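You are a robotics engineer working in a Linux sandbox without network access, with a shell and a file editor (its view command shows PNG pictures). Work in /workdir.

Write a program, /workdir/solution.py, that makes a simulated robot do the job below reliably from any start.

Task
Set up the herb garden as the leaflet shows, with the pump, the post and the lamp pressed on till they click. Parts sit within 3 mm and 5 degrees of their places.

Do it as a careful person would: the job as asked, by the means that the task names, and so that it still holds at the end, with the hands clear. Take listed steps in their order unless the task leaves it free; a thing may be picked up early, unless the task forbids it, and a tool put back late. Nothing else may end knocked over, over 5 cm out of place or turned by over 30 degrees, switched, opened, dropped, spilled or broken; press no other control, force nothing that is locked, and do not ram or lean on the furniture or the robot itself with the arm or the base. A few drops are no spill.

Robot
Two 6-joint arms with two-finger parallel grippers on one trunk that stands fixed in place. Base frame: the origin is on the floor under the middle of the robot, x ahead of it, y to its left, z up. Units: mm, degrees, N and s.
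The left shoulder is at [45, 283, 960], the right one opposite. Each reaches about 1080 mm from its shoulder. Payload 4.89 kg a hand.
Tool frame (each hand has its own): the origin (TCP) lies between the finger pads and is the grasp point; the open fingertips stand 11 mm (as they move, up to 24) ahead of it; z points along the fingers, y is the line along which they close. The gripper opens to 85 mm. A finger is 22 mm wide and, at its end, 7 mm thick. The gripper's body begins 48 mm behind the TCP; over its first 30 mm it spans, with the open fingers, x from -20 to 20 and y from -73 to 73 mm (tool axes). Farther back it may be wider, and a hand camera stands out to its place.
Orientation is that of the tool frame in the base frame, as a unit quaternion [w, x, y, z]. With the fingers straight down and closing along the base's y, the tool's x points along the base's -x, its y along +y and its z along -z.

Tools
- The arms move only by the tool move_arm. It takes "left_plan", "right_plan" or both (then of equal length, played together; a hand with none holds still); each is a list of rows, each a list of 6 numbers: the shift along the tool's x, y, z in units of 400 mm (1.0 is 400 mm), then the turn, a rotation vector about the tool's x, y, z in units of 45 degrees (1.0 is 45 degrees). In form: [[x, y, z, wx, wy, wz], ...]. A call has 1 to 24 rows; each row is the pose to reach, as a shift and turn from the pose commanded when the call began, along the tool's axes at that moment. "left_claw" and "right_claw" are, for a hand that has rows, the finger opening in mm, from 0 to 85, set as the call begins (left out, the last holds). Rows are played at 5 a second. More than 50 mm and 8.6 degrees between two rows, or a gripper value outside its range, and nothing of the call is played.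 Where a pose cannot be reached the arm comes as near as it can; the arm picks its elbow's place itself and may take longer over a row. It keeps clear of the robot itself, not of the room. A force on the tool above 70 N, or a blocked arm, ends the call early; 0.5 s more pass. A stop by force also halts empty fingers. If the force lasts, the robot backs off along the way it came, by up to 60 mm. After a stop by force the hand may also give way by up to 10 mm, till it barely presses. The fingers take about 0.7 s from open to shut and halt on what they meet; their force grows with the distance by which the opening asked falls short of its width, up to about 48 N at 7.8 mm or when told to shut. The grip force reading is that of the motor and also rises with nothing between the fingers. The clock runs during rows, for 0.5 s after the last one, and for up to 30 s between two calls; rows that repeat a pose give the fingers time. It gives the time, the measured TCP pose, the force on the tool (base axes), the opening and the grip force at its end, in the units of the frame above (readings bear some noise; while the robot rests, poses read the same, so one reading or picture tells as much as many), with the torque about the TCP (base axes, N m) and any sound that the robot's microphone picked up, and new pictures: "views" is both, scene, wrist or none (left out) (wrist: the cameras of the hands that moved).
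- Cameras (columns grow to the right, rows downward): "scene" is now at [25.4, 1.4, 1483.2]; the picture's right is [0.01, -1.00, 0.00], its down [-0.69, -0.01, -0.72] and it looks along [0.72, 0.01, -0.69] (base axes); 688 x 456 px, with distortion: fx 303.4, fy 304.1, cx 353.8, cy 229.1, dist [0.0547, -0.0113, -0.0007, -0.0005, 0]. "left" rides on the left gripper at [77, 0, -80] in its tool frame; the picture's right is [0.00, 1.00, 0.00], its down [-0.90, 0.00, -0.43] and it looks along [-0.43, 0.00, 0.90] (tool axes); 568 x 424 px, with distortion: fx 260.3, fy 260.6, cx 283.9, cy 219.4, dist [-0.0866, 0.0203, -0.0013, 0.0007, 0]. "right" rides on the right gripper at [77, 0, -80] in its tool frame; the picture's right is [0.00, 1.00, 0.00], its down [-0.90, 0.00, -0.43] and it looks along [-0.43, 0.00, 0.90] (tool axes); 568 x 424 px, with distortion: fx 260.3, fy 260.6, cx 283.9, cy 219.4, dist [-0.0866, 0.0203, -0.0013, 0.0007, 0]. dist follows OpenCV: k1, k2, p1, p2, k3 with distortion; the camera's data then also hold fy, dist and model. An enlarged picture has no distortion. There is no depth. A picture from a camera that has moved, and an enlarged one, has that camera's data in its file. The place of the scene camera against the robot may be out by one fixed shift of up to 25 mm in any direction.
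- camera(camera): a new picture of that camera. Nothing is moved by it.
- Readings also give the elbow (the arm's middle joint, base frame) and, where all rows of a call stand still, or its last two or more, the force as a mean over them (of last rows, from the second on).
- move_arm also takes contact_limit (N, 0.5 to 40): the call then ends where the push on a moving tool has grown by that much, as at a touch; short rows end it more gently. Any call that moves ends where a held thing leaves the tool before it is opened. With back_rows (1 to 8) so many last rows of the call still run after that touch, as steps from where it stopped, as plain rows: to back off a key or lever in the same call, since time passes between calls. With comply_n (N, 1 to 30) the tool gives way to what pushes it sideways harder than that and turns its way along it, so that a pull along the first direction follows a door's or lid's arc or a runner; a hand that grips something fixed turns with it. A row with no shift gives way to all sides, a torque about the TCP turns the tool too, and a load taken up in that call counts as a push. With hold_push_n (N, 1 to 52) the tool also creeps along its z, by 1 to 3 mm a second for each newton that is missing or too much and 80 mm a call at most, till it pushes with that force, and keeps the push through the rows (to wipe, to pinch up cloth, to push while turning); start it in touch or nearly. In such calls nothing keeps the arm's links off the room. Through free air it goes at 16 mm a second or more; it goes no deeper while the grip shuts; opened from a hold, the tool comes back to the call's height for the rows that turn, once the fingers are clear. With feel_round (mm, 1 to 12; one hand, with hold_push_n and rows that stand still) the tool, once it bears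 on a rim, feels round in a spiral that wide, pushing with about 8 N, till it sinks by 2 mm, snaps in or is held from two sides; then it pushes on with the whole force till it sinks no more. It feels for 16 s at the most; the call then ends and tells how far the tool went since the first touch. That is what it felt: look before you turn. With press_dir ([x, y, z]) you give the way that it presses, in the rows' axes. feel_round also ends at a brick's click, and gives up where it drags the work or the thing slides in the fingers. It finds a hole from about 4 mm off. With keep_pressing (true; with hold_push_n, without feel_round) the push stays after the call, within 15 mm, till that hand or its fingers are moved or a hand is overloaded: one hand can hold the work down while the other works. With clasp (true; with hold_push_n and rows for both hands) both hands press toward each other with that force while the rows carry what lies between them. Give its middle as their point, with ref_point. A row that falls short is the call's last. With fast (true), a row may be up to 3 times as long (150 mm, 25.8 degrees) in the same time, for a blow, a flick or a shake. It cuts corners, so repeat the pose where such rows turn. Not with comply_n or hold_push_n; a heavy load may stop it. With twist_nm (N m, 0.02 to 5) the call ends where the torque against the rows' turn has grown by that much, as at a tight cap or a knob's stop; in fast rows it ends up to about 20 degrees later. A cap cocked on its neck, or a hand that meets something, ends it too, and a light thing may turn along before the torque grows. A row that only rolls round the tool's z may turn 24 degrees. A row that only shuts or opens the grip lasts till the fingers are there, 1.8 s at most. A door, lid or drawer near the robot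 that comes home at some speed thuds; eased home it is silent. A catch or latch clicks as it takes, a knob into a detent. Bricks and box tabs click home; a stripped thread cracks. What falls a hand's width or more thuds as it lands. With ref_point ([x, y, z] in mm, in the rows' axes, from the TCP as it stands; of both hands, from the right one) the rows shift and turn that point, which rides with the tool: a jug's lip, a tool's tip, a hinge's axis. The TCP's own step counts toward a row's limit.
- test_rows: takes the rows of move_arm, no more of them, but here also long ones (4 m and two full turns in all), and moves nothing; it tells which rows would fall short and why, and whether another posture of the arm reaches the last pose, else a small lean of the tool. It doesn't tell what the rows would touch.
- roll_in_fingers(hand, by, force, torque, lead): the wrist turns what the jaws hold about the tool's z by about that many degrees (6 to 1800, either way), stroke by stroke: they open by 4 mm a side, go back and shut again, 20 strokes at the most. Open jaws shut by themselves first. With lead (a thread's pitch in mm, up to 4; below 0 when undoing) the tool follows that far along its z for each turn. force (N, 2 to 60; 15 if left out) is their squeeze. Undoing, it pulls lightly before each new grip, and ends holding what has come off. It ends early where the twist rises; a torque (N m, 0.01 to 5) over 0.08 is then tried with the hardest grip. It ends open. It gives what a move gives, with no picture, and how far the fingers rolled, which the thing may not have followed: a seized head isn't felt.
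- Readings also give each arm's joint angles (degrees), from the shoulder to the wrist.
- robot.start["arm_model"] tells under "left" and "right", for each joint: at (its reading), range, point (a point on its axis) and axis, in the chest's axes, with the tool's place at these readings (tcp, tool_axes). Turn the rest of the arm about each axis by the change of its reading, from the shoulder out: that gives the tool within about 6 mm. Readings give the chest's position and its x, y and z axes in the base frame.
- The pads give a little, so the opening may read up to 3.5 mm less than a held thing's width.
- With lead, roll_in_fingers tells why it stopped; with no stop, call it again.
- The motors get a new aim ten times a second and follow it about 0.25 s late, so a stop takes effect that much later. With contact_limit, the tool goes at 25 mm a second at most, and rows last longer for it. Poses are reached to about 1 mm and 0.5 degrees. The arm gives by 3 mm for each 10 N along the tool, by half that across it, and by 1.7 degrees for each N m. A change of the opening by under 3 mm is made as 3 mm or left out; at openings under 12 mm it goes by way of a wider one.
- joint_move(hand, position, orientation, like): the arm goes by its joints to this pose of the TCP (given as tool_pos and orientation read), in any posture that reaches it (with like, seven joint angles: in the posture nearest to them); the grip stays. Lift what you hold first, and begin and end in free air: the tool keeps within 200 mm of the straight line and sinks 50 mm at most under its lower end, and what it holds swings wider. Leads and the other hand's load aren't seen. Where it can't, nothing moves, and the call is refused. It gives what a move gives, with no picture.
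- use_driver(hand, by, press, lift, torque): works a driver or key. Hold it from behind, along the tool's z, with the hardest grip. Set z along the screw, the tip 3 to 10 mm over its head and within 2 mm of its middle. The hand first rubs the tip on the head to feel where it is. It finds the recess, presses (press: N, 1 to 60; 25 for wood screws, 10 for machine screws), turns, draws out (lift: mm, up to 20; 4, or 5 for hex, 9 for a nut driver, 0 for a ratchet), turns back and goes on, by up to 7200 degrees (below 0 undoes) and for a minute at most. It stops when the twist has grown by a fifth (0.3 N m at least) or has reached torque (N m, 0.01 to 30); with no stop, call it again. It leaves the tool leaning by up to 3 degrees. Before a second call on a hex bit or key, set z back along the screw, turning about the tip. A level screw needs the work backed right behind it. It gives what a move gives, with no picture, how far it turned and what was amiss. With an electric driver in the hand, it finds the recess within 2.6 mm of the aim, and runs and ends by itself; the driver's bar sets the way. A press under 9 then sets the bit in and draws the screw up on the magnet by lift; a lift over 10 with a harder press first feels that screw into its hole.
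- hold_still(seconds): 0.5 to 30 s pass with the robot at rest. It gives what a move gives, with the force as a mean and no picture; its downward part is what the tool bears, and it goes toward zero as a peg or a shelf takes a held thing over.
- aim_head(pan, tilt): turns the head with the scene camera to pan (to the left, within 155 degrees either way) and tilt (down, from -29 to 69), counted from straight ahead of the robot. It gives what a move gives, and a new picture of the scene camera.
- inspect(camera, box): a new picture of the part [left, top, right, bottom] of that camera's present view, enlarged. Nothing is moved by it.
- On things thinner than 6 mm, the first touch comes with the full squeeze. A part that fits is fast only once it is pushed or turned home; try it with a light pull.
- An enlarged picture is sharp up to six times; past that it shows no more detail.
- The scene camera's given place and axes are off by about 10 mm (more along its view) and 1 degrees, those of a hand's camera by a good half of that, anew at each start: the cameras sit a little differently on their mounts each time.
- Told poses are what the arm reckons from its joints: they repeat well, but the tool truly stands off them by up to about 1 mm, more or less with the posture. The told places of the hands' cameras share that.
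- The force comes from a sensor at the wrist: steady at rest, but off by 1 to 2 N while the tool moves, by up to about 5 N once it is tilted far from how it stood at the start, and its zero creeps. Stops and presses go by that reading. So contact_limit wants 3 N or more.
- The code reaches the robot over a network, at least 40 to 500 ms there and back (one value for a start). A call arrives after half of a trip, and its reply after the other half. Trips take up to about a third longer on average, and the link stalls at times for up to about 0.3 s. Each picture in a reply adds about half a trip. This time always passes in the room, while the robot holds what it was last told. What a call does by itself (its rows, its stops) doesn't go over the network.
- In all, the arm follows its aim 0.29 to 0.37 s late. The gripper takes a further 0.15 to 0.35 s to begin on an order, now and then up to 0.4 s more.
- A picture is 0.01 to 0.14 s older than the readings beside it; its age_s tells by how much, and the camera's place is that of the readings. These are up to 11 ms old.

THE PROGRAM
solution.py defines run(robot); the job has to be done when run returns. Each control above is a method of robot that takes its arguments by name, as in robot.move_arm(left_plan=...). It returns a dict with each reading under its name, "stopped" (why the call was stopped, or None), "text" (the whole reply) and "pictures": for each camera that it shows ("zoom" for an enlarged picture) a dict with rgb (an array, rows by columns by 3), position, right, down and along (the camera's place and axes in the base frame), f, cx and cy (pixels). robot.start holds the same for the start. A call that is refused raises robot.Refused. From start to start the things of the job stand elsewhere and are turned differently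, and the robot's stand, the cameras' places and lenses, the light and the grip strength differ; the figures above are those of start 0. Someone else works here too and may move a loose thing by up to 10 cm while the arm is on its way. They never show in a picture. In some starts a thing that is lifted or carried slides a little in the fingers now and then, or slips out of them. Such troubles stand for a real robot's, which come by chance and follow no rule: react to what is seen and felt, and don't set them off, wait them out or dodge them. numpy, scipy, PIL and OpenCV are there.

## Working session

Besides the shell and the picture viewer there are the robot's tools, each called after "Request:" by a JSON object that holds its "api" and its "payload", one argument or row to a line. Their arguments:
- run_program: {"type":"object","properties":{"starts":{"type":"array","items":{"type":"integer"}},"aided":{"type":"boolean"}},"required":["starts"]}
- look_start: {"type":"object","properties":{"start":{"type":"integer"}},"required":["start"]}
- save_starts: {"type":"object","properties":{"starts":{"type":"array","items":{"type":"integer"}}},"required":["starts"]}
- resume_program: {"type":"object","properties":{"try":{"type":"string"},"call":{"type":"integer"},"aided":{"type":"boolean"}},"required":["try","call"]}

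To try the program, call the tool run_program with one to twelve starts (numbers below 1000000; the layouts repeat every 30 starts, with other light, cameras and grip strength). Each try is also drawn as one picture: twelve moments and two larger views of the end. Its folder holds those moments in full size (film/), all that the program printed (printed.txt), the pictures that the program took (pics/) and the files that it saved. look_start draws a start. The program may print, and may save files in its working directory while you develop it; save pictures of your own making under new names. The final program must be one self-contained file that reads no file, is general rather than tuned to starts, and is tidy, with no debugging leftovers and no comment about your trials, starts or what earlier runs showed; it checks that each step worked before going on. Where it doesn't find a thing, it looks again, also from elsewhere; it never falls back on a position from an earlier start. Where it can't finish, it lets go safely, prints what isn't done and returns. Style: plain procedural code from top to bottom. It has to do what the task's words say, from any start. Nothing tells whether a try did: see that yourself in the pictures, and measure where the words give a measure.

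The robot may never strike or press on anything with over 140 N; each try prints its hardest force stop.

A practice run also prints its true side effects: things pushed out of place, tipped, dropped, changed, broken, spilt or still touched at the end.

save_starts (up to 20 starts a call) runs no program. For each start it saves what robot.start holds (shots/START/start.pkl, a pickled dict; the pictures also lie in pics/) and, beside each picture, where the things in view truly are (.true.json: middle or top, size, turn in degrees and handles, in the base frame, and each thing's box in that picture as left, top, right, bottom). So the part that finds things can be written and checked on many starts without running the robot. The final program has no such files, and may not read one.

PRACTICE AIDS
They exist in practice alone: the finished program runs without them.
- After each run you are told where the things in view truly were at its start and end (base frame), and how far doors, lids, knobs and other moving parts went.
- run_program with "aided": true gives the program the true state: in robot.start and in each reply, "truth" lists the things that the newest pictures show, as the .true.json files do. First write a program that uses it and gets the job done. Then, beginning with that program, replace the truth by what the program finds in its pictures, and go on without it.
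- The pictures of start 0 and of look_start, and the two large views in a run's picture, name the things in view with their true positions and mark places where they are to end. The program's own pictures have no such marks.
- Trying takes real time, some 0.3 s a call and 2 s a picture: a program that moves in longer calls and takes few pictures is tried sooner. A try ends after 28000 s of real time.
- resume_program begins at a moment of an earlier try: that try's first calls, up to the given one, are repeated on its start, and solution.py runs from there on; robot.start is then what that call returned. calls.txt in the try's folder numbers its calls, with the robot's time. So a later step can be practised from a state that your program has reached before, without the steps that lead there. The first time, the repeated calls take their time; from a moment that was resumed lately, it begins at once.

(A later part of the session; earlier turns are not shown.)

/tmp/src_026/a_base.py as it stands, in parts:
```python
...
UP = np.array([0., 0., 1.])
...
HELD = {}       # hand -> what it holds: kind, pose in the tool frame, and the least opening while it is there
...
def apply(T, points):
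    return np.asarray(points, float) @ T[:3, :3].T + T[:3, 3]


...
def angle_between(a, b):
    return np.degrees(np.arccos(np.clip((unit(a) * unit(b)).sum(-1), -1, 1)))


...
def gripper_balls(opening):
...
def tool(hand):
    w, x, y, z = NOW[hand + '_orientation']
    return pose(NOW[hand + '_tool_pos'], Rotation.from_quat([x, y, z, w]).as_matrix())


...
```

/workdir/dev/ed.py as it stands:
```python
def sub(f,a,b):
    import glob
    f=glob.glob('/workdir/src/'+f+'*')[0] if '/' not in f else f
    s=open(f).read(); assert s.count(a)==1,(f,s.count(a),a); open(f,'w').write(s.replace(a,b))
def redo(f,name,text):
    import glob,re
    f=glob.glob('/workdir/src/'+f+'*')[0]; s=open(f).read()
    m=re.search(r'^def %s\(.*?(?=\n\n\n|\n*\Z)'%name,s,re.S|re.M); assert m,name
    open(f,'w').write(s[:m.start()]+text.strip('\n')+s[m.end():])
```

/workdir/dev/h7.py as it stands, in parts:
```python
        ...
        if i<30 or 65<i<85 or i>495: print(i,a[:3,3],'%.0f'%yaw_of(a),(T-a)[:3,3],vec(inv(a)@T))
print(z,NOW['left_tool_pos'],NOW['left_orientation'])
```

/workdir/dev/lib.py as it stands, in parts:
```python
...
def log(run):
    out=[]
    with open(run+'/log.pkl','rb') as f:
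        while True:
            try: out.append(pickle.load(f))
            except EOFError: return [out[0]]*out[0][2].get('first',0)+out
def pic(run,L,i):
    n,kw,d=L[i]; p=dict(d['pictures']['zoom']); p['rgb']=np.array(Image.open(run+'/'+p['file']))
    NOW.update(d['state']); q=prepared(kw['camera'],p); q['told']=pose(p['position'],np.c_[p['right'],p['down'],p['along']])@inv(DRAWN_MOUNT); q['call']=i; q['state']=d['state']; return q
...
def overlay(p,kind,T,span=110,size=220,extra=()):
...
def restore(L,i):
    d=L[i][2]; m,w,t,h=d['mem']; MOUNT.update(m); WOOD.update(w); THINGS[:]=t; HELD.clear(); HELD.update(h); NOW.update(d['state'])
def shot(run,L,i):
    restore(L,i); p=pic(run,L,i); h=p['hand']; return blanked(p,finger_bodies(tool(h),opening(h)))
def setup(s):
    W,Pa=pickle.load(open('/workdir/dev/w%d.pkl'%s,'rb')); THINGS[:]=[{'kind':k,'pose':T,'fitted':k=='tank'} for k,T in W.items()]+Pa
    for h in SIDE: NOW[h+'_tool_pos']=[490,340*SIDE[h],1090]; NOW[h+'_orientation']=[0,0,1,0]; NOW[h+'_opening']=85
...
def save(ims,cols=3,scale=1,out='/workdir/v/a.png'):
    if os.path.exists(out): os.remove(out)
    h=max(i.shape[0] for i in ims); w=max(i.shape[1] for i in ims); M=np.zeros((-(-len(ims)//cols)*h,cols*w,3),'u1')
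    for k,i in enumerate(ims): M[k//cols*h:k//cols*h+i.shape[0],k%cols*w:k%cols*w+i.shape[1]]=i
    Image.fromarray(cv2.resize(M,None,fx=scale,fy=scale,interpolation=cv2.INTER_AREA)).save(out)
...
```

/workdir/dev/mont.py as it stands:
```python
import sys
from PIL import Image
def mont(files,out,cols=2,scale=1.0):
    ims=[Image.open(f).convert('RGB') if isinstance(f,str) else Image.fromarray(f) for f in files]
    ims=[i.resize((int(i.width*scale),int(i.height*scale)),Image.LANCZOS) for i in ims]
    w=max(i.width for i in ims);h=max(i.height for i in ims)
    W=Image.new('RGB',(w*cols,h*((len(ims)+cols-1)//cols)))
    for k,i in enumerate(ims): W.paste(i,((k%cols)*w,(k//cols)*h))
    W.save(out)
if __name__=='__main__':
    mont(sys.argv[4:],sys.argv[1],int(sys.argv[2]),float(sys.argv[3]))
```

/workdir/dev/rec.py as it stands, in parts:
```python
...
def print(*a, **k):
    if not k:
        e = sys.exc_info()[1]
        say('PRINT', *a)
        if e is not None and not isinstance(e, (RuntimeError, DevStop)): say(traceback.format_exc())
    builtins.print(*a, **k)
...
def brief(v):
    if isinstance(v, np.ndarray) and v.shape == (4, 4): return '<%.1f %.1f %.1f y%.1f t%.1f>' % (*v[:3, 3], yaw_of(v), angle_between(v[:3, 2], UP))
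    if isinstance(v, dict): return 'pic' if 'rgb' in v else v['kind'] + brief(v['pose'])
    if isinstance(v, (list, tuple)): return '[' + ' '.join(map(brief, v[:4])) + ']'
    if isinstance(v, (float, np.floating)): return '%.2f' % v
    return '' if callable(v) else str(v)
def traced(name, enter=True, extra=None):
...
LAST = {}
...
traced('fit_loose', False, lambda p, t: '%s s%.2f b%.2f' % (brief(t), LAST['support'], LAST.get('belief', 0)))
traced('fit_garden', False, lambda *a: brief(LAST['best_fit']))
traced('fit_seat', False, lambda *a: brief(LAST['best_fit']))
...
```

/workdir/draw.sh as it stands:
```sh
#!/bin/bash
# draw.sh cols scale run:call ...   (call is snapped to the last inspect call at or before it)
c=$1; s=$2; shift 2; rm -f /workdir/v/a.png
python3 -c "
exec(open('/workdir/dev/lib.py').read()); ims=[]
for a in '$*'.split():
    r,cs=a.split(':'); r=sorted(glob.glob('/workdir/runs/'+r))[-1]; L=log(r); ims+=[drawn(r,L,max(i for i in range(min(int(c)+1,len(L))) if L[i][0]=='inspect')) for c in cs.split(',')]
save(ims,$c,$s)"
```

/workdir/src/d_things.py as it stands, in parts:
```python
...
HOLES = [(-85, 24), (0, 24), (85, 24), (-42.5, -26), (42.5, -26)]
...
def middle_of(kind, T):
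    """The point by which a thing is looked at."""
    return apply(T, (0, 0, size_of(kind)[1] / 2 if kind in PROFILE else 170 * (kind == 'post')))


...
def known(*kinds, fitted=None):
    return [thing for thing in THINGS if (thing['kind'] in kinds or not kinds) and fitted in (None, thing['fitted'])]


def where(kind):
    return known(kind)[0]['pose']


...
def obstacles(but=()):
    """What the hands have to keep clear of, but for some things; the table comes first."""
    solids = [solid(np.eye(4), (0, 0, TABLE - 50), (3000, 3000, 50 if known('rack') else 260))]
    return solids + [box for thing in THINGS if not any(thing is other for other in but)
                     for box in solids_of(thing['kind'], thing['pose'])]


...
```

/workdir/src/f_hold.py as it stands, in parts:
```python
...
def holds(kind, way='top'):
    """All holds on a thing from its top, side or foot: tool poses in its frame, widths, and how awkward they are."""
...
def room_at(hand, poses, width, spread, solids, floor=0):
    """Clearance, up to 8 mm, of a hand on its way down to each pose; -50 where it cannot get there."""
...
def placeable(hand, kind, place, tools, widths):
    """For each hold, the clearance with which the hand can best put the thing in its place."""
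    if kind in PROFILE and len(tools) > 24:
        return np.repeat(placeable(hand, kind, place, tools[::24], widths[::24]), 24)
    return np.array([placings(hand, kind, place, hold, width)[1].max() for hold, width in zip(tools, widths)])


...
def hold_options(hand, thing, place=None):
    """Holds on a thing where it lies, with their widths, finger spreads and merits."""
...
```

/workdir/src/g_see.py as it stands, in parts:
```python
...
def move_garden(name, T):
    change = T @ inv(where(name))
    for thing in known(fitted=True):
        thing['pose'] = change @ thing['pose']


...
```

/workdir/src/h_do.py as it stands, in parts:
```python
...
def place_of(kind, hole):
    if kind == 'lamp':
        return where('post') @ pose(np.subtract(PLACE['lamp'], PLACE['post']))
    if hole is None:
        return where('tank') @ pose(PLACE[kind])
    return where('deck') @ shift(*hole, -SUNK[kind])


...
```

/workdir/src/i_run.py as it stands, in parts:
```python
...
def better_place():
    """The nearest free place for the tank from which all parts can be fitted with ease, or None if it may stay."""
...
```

View /workdir/v/a.png

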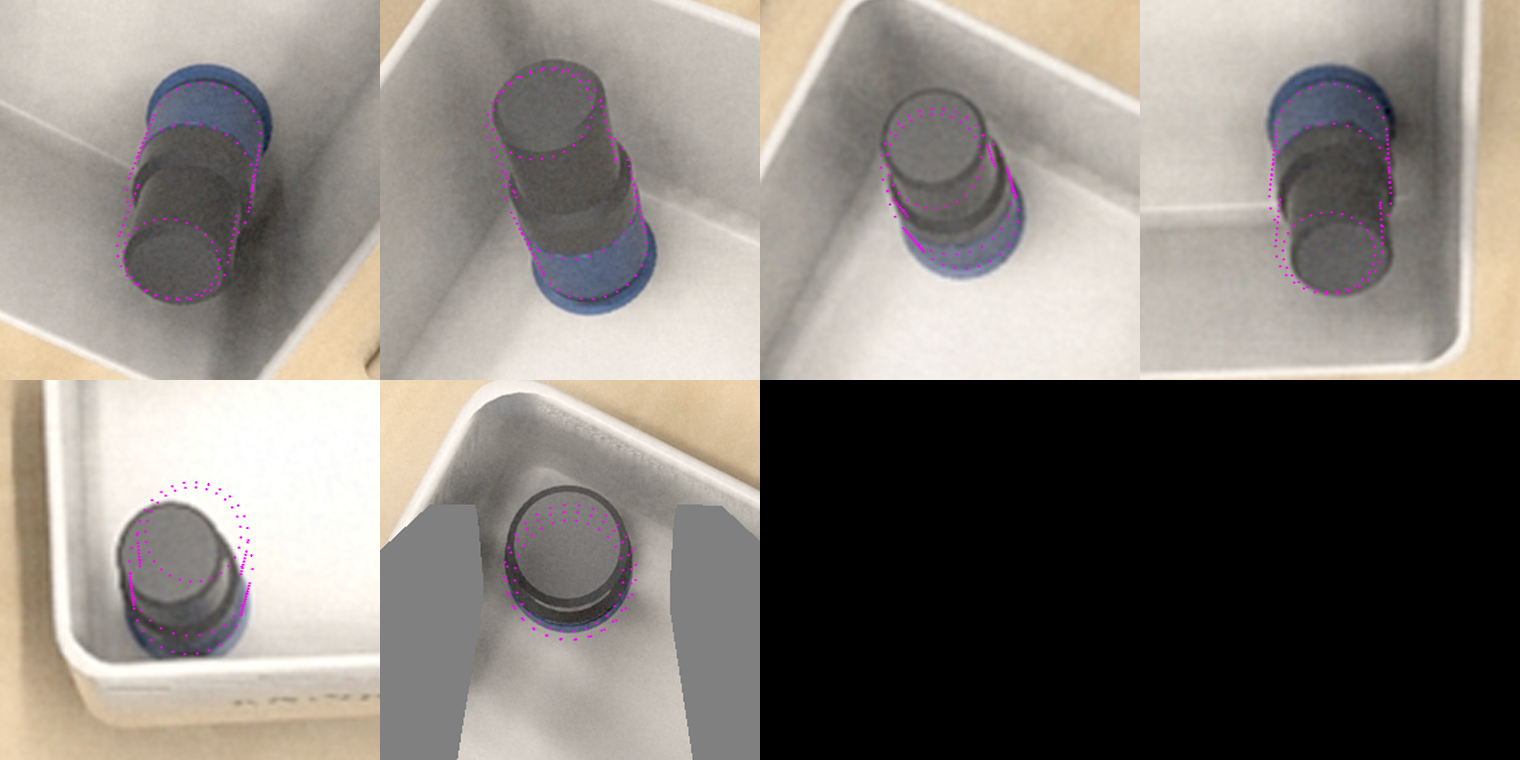

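```bash
cd /workdir; export OMP_NUM_THREADS=1; cat > dev/q1.py <<'E'
exec(open('/workdir/dev/lib.py').read())
for s in map(int,sys.argv[1:]):
    setup(s); g=better_place()
    if g is not None: move_garden('tank',g)
    t=known('pump')[0]; T=t['pose']; tools,widths,sp,m=hold_options('right',t); k=m.argmax(); P=T@tools[k]
    room=max(room_at('right',P[None],widths[k],x,obstacles([t]))[0] for x in (8,16))
    tl,w,aw=holds('pump'); pl=[placeable(h,'pump',place_of('pump',None),tl,w)[::24].round().astype(int) for h in ('left','right')]
    print(s,middle_of('pump',T).round(),'ax',round(np.degrees(np.arctan2(T[1,2],T[0,2]))),round(angle_between(T[:3,2],UP)),'post',(where('post')[:2,3]-middle_of('pump',T)[:2]).round(),'room %.0f lean %.0f'%(room,angle_between(P[:3,2],-UP)),'seat',place_of('pump',None)[:2,3].round(),*pl,flush=True)
E
(python3 dev/q1.py $(seq 0 14) > /tmp/a.txt &  python3 dev/q1.py $(seq 15 29) > /tmp/b.txt; wait); cat /tmp/a.txt /tmp/b.txt | sed 's/  */ /g; s/\. / /g; s/\.\]/]/g'; grep -A3 "line_up <.*\|lower" runs/027_start64/trace.txt | head -8 | cut -c1-120
```

```text
0 [ 859 -382 783] ax 112 0 post [ 1 100] room 8 lean 0 seat [865 -70] [-50 8 8 8 8 6 8] [5 8 8 8 8 3 8]
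1 [ 948 -351 745] ax -14 92 post [-88 69] room 8 lean 10 seat [721 -31] [5 8 8 8 8 3 8] [5 8 8 8 8 3 3]
2 [ 885 -331 767] ax 154 88 post [-24 51] room 8 lean 10 seat [677 -41] [5 8 8 8 8 6 8] [5 8 8 8 8 3 8]
3 [ 946 -324 747] ax -120 89 post [-87 94] room 8 lean 1 seat [819 130] [5 8 8 8 8 6 8] [-50 8 8 8 8 6 8]
4 [ 932 -311 743] ax -65 98 post [-73 -20] room 3 lean 20 seat [869 37] [-50 8 8 8 8 6 8] [-50 8 8 8 8 6 8]
5 [ 944 -377 744] ax -57 96 post [-86 97] room 8 lean 6 seat [731 -46] [5 8 8 8 8 3 8] [5 8 8 8 8 3 3]
6 [ 867 -351 766] ax -16 91 post [-7 72] room 8 lean 35 seat [713 123] [5 8 8 8 8 6 8] [5 8 8 8 8 6 8]
7 [ 941 -280 747] ax -74 89 post [-81 49] room 8 lean 1 seat [684 -12] [5 8 8 8 8 6 8] [5 8 8 8 8 3 7]
8 [ 943 -392 764] ax -57 93 post [-33 62] room 6 lean 20 seat [740 -39] [5 8 8 8 8 3 8] [5 8 8 5 5 3 3]
9 [ 933 -263 746] ax 114 89 post [-74 -17] room 8 lean 1 seat [811 -21] [5 8 8 8 8 6 8] [5 8 8 8 8 6 8]
10 [ 998 -254 748] ax 93 90 post [-87 25] room 8 lean 16 seat [708 19] [5 8 8 8 8 6 8] [5 8 8 5 5 3 3]
11 [ 925 -341 745] ax 113 92 post [-67 61] room 8 lean 2 seat [868 47] [-50 8 8 8 8 6 8] [-50 8 8 8 8 6 8]
12 [1006 -277 748] ax -114 89 post [-97 49] room 8 lean 15 seat [720 19] [5 8 8 8 8 6 8] [5 8 8 5 5 3 3]
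13 [ 891 -376 765] ax 41 89 post [-30 45] room 8 lean 13 seat [ 779 -126] [-50 8 8 8 8 6 8] [5 8 8 8 8 6 8]
14 [ 969 -348 755] ax -177 71 post [-58 70] room 8 lean 11 seat [909 83] [-50 7 7 8 8 6 8] [-50 -50 -50 8 8 6 8]
15 [ 936 -302 765] ax 168 88 post [-26 72] room 8 lean 10 seat [735 182] [5 8 8 8 8 6 8] [-50 7 7 8 8 6 8]
16 [ 999 -354 744] ax 57 89 post [-90 123] room 7 lean 10 seat [733 12] [5 8 8 8 8 3 8] [5 8 8 5 5 3 3]
17 [ 924 -264 747] ax 81 89 post [-66 -16] room 3 lean 27 seat [871 48] [-50 8 8 8 8 6 8] [-50 8 4 8 5 6 7]
18 [1001 -255 745] ax 119 91 post [-141 23] room 5 lean 23 seat [707 1] [5 8 8 8 8 6 8] [5 8 8 8 8 3 7]
19 [1007 -200 746] ax 97 91 post [-128 -30] room 6 lean 30 seat [725 10] [5 8 8 8 8 6 8] [5 8 8 5 5 3 3]
20 [ 953 -291 747] ax -36 95 post [-93 12] room 8 lean 26 seat [869 58] [5 8 8 8 8 6 8] [-50 8 8 8 8 6 8]
21 [ 969 -314 756] ax -8 114 post [-59 83] room 8 lean 6 seat [729 172] [5 8 8 8 8 6 8] [-50 7 7 8 8 6 8]
22 [ 884 -392 765] ax -87 92 post [-24 62] room 8 lean 17 seat [880 30] [-50 8 8 8 8 6 8] [-50 8 8 8 8 6 8]
23 [ 993 -331 746] ax -45 96 post [-84 103] room 8 lean 12 seat [903 163] [5 8 8 8 8 6 8] [-50 -50 -50 -50 -50 6 8]
24 [ 966 -341 757] ax -6 117 post [-56 58] room 8 lean 13 seat [732 -22] [5 8 8 8 8 3 8] [5 8 8 5 5 3 3]
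25 [ 969 -393 743] ax 49 90 post [-111 164] room 7 lean 15 seat [854 163] [5 8 8 8 8 6 8] [-50 -50 -50 8 8 6 8]
26 [ 871 -280 763] ax -77 92 post [-13 50] room 8 lean 28 seat [857 83] [5 8 8 8 8 6 8] [-50 8 8 8 8 6 8]
27 [ 958 -378 746] ax -39 94 post [-97 99] room 8 lean 4 seat [872 49] [-50 8 8 8 8 6 8] [-50 8 8 8 8 6 8]
28 [ 986 -354 745] ax -51 95 post [-76 21] room -4 lean 35 seat [791 81] [5 8 8 8 8 3 3] [5 8 8 8 8 6 8]
29 [ 877 -310 781] ax 154 0 post [-21 98] room 8 lean 0 seat [873 150] [5 8 8 8 8 6 8] [-50 -50 -50 8 8 6 8]
 88  211   =line_up <865.5 36.1 815.2 y-148.2 t167.8> 
 89  213   =lower 7.53 <865.4 35.9 822.7 y-147.7 t167.5> F[ 0.5  0.  -0.2] w26.7 g53
 90  230   =press None <865.0 35.5 818.7 y-148.8 t167.2> F[0.9 4.6 6.8] w26.7 g54
 91  233   =press None <865.2 35.0 818.4 y-148.3 t167.1> F[-1.8  5.9 23.4] w26.7 g54
 91  233      ! move_arm stopped= [array([864.7,  34.5, 815.3])] heard=snap
--
109  271   =line_up <765.7 31.8 856.8 y91.6 t178.8> 
110  274   =lower 1.19 <766.3 31.6 858.0 y91.8 t178.6> F[0.  0.6 0.8] w12.0 g54
```

```bash
cd /workdir; n=$(grep -n " fit dome" runs/027_start63/trace.txt | tail -1 | cut -d: -f1); sed -n "$n,\$p" runs/027_start63/trace.txt | grep -v "seen_near\|search" | cut -c1-140 | head -30; echo; sed -n '/fit dome \[-42/,/fit dome \[42/p' runs/027_start83/trace.txt | cut -c1-140; sed -n '/fit cap/,$p' runs/027_start83/trace.txt | cut -c1-140
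```

```text
273  683 fit dome [42.50 -26]
273  683  =choose [right dome<873.4 -504.7 749.7 y-92.8 t92.7>] 
273  683  pick right dome<873.4 -504.7 749.7 y-92.8 t92.7> <672.6 110.7 829.2 y-175.5 t0.1>
279  698   =fit_loose True dome<873.8 -504.3 749.5 y-90.4 t91.4> s0.70 b0.83
282  707   =fit_loose True dome<873.9 -503.7 750.3 y-89.3 t91.1> s0.67 b0.82
284  713   =clasp True <875.6 -480.5 765.9 y-94.3 t143.1> F[-0.7  2.5  0.1] w36.9 g10
285  715  =pick True 
285  715  hand_over right <672.6 110.7 829.2 y-175.5 t0.1>
286  715   =fit_load 0.73 dome<9.5 0.0 26.5 y-179.8 t125.8>
286  715   =meeting [<790.5 -194.8 904.4 y67.7 t25.8> <3.3 3.3 31.5 y45.0 t168.0> 39.55] 
295  737  PRINT Trying again, as the left hand does not get hold of the dome
295  737  set_down right
298  750   =release <789.9 -195.9 759.8 y67.9 t25.8> <761.8 -195.6 837.6 y-92.8 t139.9> F[ 2.6 -1.   0.3] w49.6 g0
298  750  =choose [right dome<789.9 -195.9 759.8 y67.9 t25.8>] 
298  750  pick right dome<789.9 -195.9 759.8 y67.9 t25.8> <672.6 110.7 829.2 y-175.5 t0.1>
301  760   =fit_loose True dome<786.3 -193.9 761.6 y69.1 t19.2> s0.49 b0.62
303  767   =clasp True <784.7 -187.9 793.4 y130.5 t172.2> F[0.  0.9 2.2] w36.9 g12
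304  769  =pick True 
304  769  insert right dome [42.50 -26]
306  774    =fit_load 0.39 dome<-2.1 0.0 36.6 y60.5 t167.8>
306  774    =fit_garden True [<716.3 89.3 829.9 y-175.3 t0.1> 0.84]
307  776   =line_up <677.2 108.3 866.1 y154.6 t167.7> 
308  777   =lower 13.20 <677.1 107.6 879.3 y154.4 t167.6> F[ 0.4 -0.4  1.5] w36.9 g11
311  780    =fit_load 0.48 dome<-4.4 0.0 37.2 y60.5 t167.8>
311  780    =fit_garden True [<716.3 89.3 829.9 y-175.3 t0.1> 0.84]
312  782   =line_up <676.2 109.8 867.4 y154.6 t167.7> 
313  783   =lower 14.21 <675.8 109.4 881.6 y154.5 t167.4> F[ 0.7 -0.7  0.7] w36.5 g8
315  786   =lower 15.21 <677.9 111.2 882.6 y155.0 t167.7> F[-0.3 -1.2  1.7] w35.9 g9
316  787      ! move_arm stopped=row 3 (right hand): the held thing left the tool; [array([676.8, 112.4, 878.9])] heard=None
317  788  PRINT Trying again, as the dome has slipped out of the right hand

276  666 fit dome [-42.50 -26]
276  666  =choose [right dome<942.3 -183.7 747.2 y-0.0 t0.1>] 
276  666  pick right dome<942.3 -183.7 747.2 y-0.0 t0.1> <838.9 160.2 829.5 y178.5 t0.1>
278  672   =fit_loose True dome<941.7 -184.3 747.3 y-0.0 t0.1> s0.79 b0.89
280  678   =clasp True <935.0 -171.6 778.3 y119.9 t144.4> F[ 0.7  1.8 -0.1] w37.7 g14
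281  680  =pick True 
281  680  insert right dome [-42.50 -26]
284  687    =fit_load 0.35 dome<3.1 -0.0 38.4 y115.1 t144.4>
284  687    =fit_garden True [<819.4 -230.2 747.6 y-90.0 t0.0> 0.69]
285  688   =line_up <818.2 161.1 862.1 y178.8 t144.4> 
286  690   =lower 7.04 <818.5 161.1 869.1 y178.8 t144.4> F[-0.4  1.1  2.1] w37.7 g14
289  694    =fit_load 0.74 dome<2.9 -0.0 38.4 y115.1 t144.5>
289  694    =fit_garden True [<819.4 -230.2 747.6 y-90.0 t0.0> 0.69]
290  696   =line_up <823.9 145.7 862.2 y-136.2 t144.5> 
291  698   =lower 6.36 <824.1 145.8 868.6 y-136.6 t144.2> F[ 0.4 -0.7  1.6] w37.7 g14
293  701   =lower 6.46 <825.7 147.0 868.7 y-136.0 t144.6> F[ 0.1 -0.7  1.4] w37.7 g15
295  704   =lower 5.86 <824.1 147.6 868.1 y-136.3 t144.3> F[0.  0.1 0.6] w37.7 g14
297  708   =lower 5.96 <822.1 146.4 868.2 y-136.5 t144.6> F[-0.3 -0.7  2.5] w37.7 g14
299  712   =lower 5.46 <822.0 145.0 867.7 y-135.7 t144.3> F[-0.5  0.5  1. ] w37.7 g14
301  715   =lower 5.06 <823.8 143.1 867.3 y-136.5 t144.4> F[-0.1  0.5  0.8] w37.7 g13
303  719   =lower 4.26 <825.5 144.9 866.5 y-136.3 t144.3> F[ 0.4 -0.2  0.7] w37.7 g13
304  722  =release <839.9 158.8 833.7 y103.9 t0.3> <825.6 145.1 921.6 y-136.1 t144.6> F[ 0.9 -0.3  0.8] w49.6 g0
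305  722  =sits <838.2 159.5 829.3 y178.8 t0.0> s0.70 [-0.4 -0.   0.5  0.  -0.  -0. ]
305  722 =fit True 
305  722 fit dome [42.50 -26]
333  784 fit cap [103 -30]
333  784  =choose [right cap<988.9 -82.3 729.1 y-0.0 t0.1>] 
333  784  pick right cap<988.9 -82.3 729.1 y-0.0 t0.1> <693.5 167.9 817.1 y178.6 t0.0>
336  793   =fit_loose True cap<988.1 -83.9 729.0 y-0.0 t0.0> s0.70 b0.81
338  799   =clasp True <978.7 -86.4 770.3 y-165.1 t156.1> F[0.5 0.5 1. ] w24.4 g32
339  801  =pick True 
339  801  insert right cap [103 -30]
341  806    =fit_load 0.81 cap<7.7 -0.0 41.7 y-163.8 t156.2>
341  806    =fit_garden True [<819.4 -230.2 747.6 y-90.0 t0.0> 0.69]
342  807   =line_up <688.3 158.7 858.3 y-121.5 t156.1> 
343  810   =lower -0.90 <688.6 159.0 857.4 y-121.6 t156.3> F[0.4 0.2 2. ] w24.4 g32
344  813  =release <693.8 167.2 816.2 y43.4 t0.2> <688.5 159.2 912.0 y-121.6 t156.3> F[ 0.3 -0.1  1. ] w35.1 g0
347  821   =press None <692.6 165.6 870.4 y-121.4 t155.9> F[-3.4 -2.4 20.2] w0.0 g46
348  823   =press None <692.5 165.5 870.2 y-121.5 t155.6> F[-5.4 -3.5 31.7] w0.0 g46
349  825  =tamp True <693.8 166.9 896.9 y-121.8 t156.8> F[ 0.2 -0.3  0.1] w0.0 g44
349  825 =fit True 
349  825 fit post None
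349  825  =choose [right post<909.6 -229.5 734.9 y-89.9 t0.0>] 
349  825  pick right post<909.6 -229.5 734.9 y-89.9 t0.0> <793.8 54.6 790.0 y178.6 t0.0>
352  830   =fit_loose True post<909.6 -228.5 734.5 y-89.8 t0.6> s0.84 b0.81
354  836   =clasp True <909.9 -234.2 936.1 y-89.6 t167.2> F[ 0.2 -0.9  1.7] w11.9 g56
355  839  =pick True 
355  839  insert right post None
357  843    =fit_load 0.90 post<38.6 0.2 197.9 y0.2 t167.8>
357  843    =fit_garden True [<909.6 -228.5 734.5 y-89.8 t0.6> 0.84]
358  843    =fit_load 0.84 post<38.2 0.4 198.0 y0.2 t168.0>
358  843    =fit_seat True [<796.6 135.9 824.6 y178.7 t0.1> 0.94]
360  846   =line_up <790.7 56.1 992.0 y179.0 t167.9> 
361  851   =lower 0.33 <791.1 55.9 992.3 y179.1 t167.7> F[0.9 0.6 1.8] w11.9 g55
361  851      ! move_arm stopped= [array([790.8,  55.6, 991.3])] heard=snap
362  853   =press None <790.8 55.6 991.3 y179.1 t167.5> F[ 0.9 -0.6 24.6] w11.9 g55
363  857  =release <796.4 55.5 789.8 y178.8 t0.5> <790.9 56.7 1032.1 y179.1 t167.7> F[0.2 0.  0.2] w21.5 g0
363  857 =fit True 
363  857 fit lamp None
363  857  =choose [left lamp<957.7 428.4 755.1 y110.9 t14.3>] 
363  857  measure_garden left
372  876   =fit_garden True [<796.6 135.9 824.6 y178.7 t0.1> 0.94]
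372  876  pick left lamp<957.7 428.4 755.1 y110.9 t14.3> <796.8 135.1 1004.9 y178.6 t0.3>
377  883   =fit_loose True lamp<957.0 427.3 754.8 y111.0 t14.9> s0.74 b0.81
379  888   =fit_loose True lamp<957.2 427.3 754.6 y111.0 t15.3> s0.68 b0.81
381  894   =clasp True <890.2 400.2 781.5 y-158.5 t164.9> F[-1.1  0.8  0.8] w31.9 g55
382  896  =pick True 
382  896  insert left lamp None
385  902    =fit_load 0.60 lamp<-76.9 -0.2 6.1 y90.3 t179.3>
386  904   =line_up <795.0 58.4 1011.7 y-91.2 t179.4> 
387  907   =lower 1.63 <795.3 58.2 1013.3 y-91.0 t179.6> F[-1.   0.1  1.1] w31.9 g56
387  907      ! move_arm stopped= [array([ 795.1,   58.4, 1012.1])] heard=snap
388  909   =press None <795.1 58.4 1012.1 y-91.0 t179.5> F[-1.4 -2.1 21.4] w31.9 g56
389  913  =release <796.6 135.2 1005.3 y178.8 t0.2> <795.2 58.6 1054.7 y-91.0 t179.5> F[ 0.  -0.5 -0.8] w42.0 g0
389  913 =fit True 
391  917 PRINT The herb garden is set up.
391  917 PRINT cpu 65
```

```bash
cd /workdir; python3 - <<'E'
exec(open('/workdir/dev/ed.py').read())
sub('/workdir/dev/rec.py',"traced('fit_garden', False, lambda *a: brief(LAST['best_fit']))","traced('fit_garden', False, lambda *a: '%s s%.2f' % (brief(where('tank')), LAST['support']))")
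E
./draw.sh 4 .68 027_start83:277,283,288,304 027_start63:281,285,290,292,300,305,310
```

```text
(no output)
```

View /workdir/v/a.png

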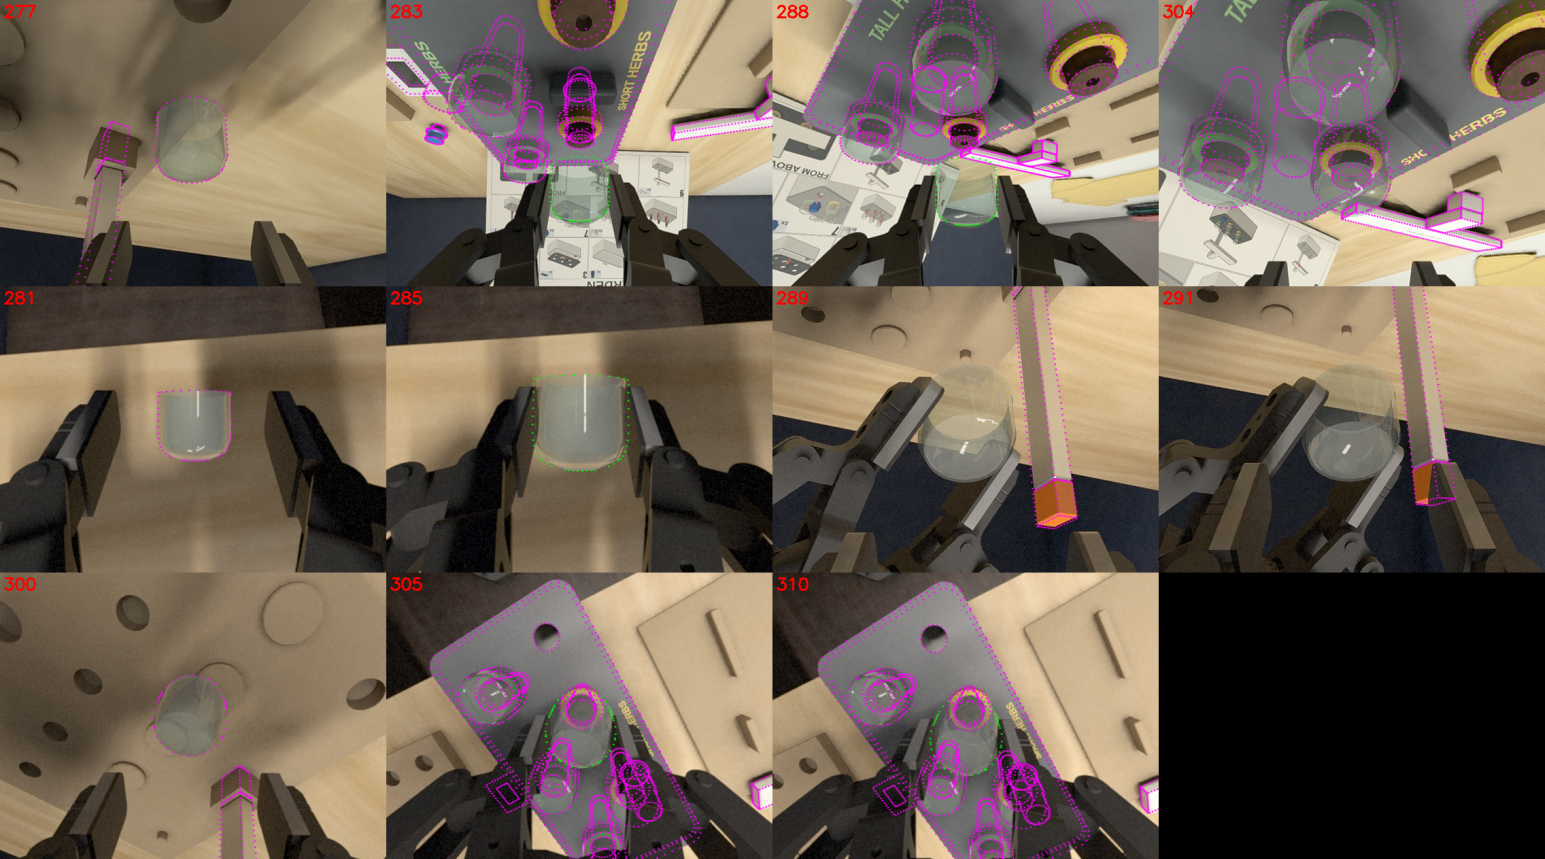

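```bash
cd /workdir; export OMP_NUM_THREADS=1; python3 - <<'E'
exec(open('/workdir/dev/lib.py').read())
g=lambda p: dict(p,rgb=255*(p['rgb']/255)**.7)
ims=[]
r='runs/027_start83'; L=log(r)
for i in (283,288):
    p=shot(r,L,i); restore(L,i+1); ims.append(overlay(g(pic(r,L,i)),'dome',p['tool']@HELD['right']['pose'],80,380))
print([i for i in range(304,375) if L[i][0]=='inspect'])
for i in [304]+[i for i in range(305,375) if L[i][0]=='inspect'][-11:-6:2]:
    p=pic(r,L,i); restore(L,i); ims.append(cv2.putText(overlay(g(p),'dome',place_of('dome',HOLES[3]),90,380),str(i),(5,25),0,.8,(255,0,0),2))
r='runs/027_start63'; L=log(r)
for i in range(286,296):
    n,k,d=L[i]; print(i,n,{a:b for a,b in k.items() if 'plan' not in a},np.array(d['state']['left_tool_pos']),np.array(d['state']['left_wrist_force']),d['state']['left_opening'],d['state']['right_opening'],str(d.get('stopped'))[:50])
for i in (289,291):
    p=pic(r,L,i); restore(L,i+1); ims.append(overlay(g(p),'dome',tool('right')@HELD['right']['pose'],100,380))
restore(L,286); ld=HELD['right']; giving=inv(ld['pose']); print('giving',giving[:3].round(2))
tools,widths,aw=holds('dome'); mine, theirs = gripper_balls(ld['width'] + 12), gripper_balls(widths[0] + 14)
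apart = np.array([(norm(apply(hold, theirs[:, :3])[:, None] - apply(giving, mine[:, :3]), axis=2) - theirs[:, 3:] - mine[:, 3]).min() for hold in tools])
print(apart.reshape(7,24).round().astype(int))
save(ims,4,1)
E
```

```text
[304, 306, 308, 310, 314, 319, 321, 328, 332, 335, 340, 351, 356, 357, 366, 368, 371, 374]
286 move_arm {} [ 489.8  339.2 1089.9] [ 0.3 -0.1  0.2] 84.7 36.9 None
287 move_arm {'left_claw': 53.547826086956526} [ 756.9 -136.  1029. ] [-1.4 -0.5 -0.7] 54.0 36.9 None
288 move_arm {} [ 768.3 -151.6  993.3] [-1.5  0.1 -0.4] 54.0 36.9 None
289 inspect {'camera': 'left', 'box': [172, 121, 394, 286]} [ 768.3 -151.6  993.3] [-1.5  0.1 -0.4] 54.0 36.9 None
290 move_arm {} [ 772.7 -164.5  961.6] [-1.3 -0.1  0.2] 54.0 36.9 None
291 inspect {'camera': 'left', 'box': [158, 142, 418, 336]} [ 772.7 -164.5  961.6] [-1.3 -0.1  0.2] 54.0 36.9 None
292 move_arm {'contact_limit': 6} [ 775.1 -166.6  957.5] [-1.4  0.5 -0.3] 54.0 36.9 stopped in row 4 (left hand): the force on the too
293 move_arm {'left_claw': 53.547826086956526} [ 775.  -166.6  957.9] [-1.4 -0.1 -0.2] 54.0 36.9 None
294 move_arm {} [ 757.  -137.  1028.8] [-1.5 -0.4 -0.8] 54.0 36.9 None
295 move_arm {'contact_limit': 5} [ 757.1 -137.  1028.7] [-1.3 -0.5 -0.5] 54.0 36.9 None
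giving [[ -0.58  -0.     0.81 -15.93]
 [ -0.     1.     0.    -0.01]
 [ -0.81  -0.    -0.58  23.22]]
[[-43 -36 -21  -7 -16 -24 -27 -24 -16 -11 -24 -35 -40 -35 -23 -11 -16 -24 -27 -24 -16  -7 -21 -36]
 [-58 -45 -27 -25 -30 -28 -20 -10  -8  -5  -9 -13 -14 -13  -9  -5  -7 -10 -20 -28 -30 -24 -27 -45]
 [-38 -34 -24 -11  -7 -10 -20 -28 -30 -24 -27 -36 -47 -36 -27 -25 -30 -28 -20 -10  -8 -12 -24 -34]
 [-59 -50 -39 -33 -28 -22 -16 -13  -7  -4  -5  -3  -5  -4  -5  -4  -7 -13 -16 -22 -28 -33 -39 -51]
 [-14 -13  -9  -5  -7 -13 -16 -22 -28 -33 -39 -51 -57 -50 -39 -33 -28 -22 -16 -13  -7  -5  -9 -13]
 [-59 -50 -35 -35 -32 -25 -20 -15  -6  -6  -3  -5  -3  -5  -3  -6  -6 -15 -20 -25 -32 -35 -35 -50]
 [ -3  -5  -3  -6  -6 -15 -20 -25 -32 -35 -35 -50 -63 -50 -35 -35 -32 -25 -20 -15  -6  -6  -3  -5]]
```

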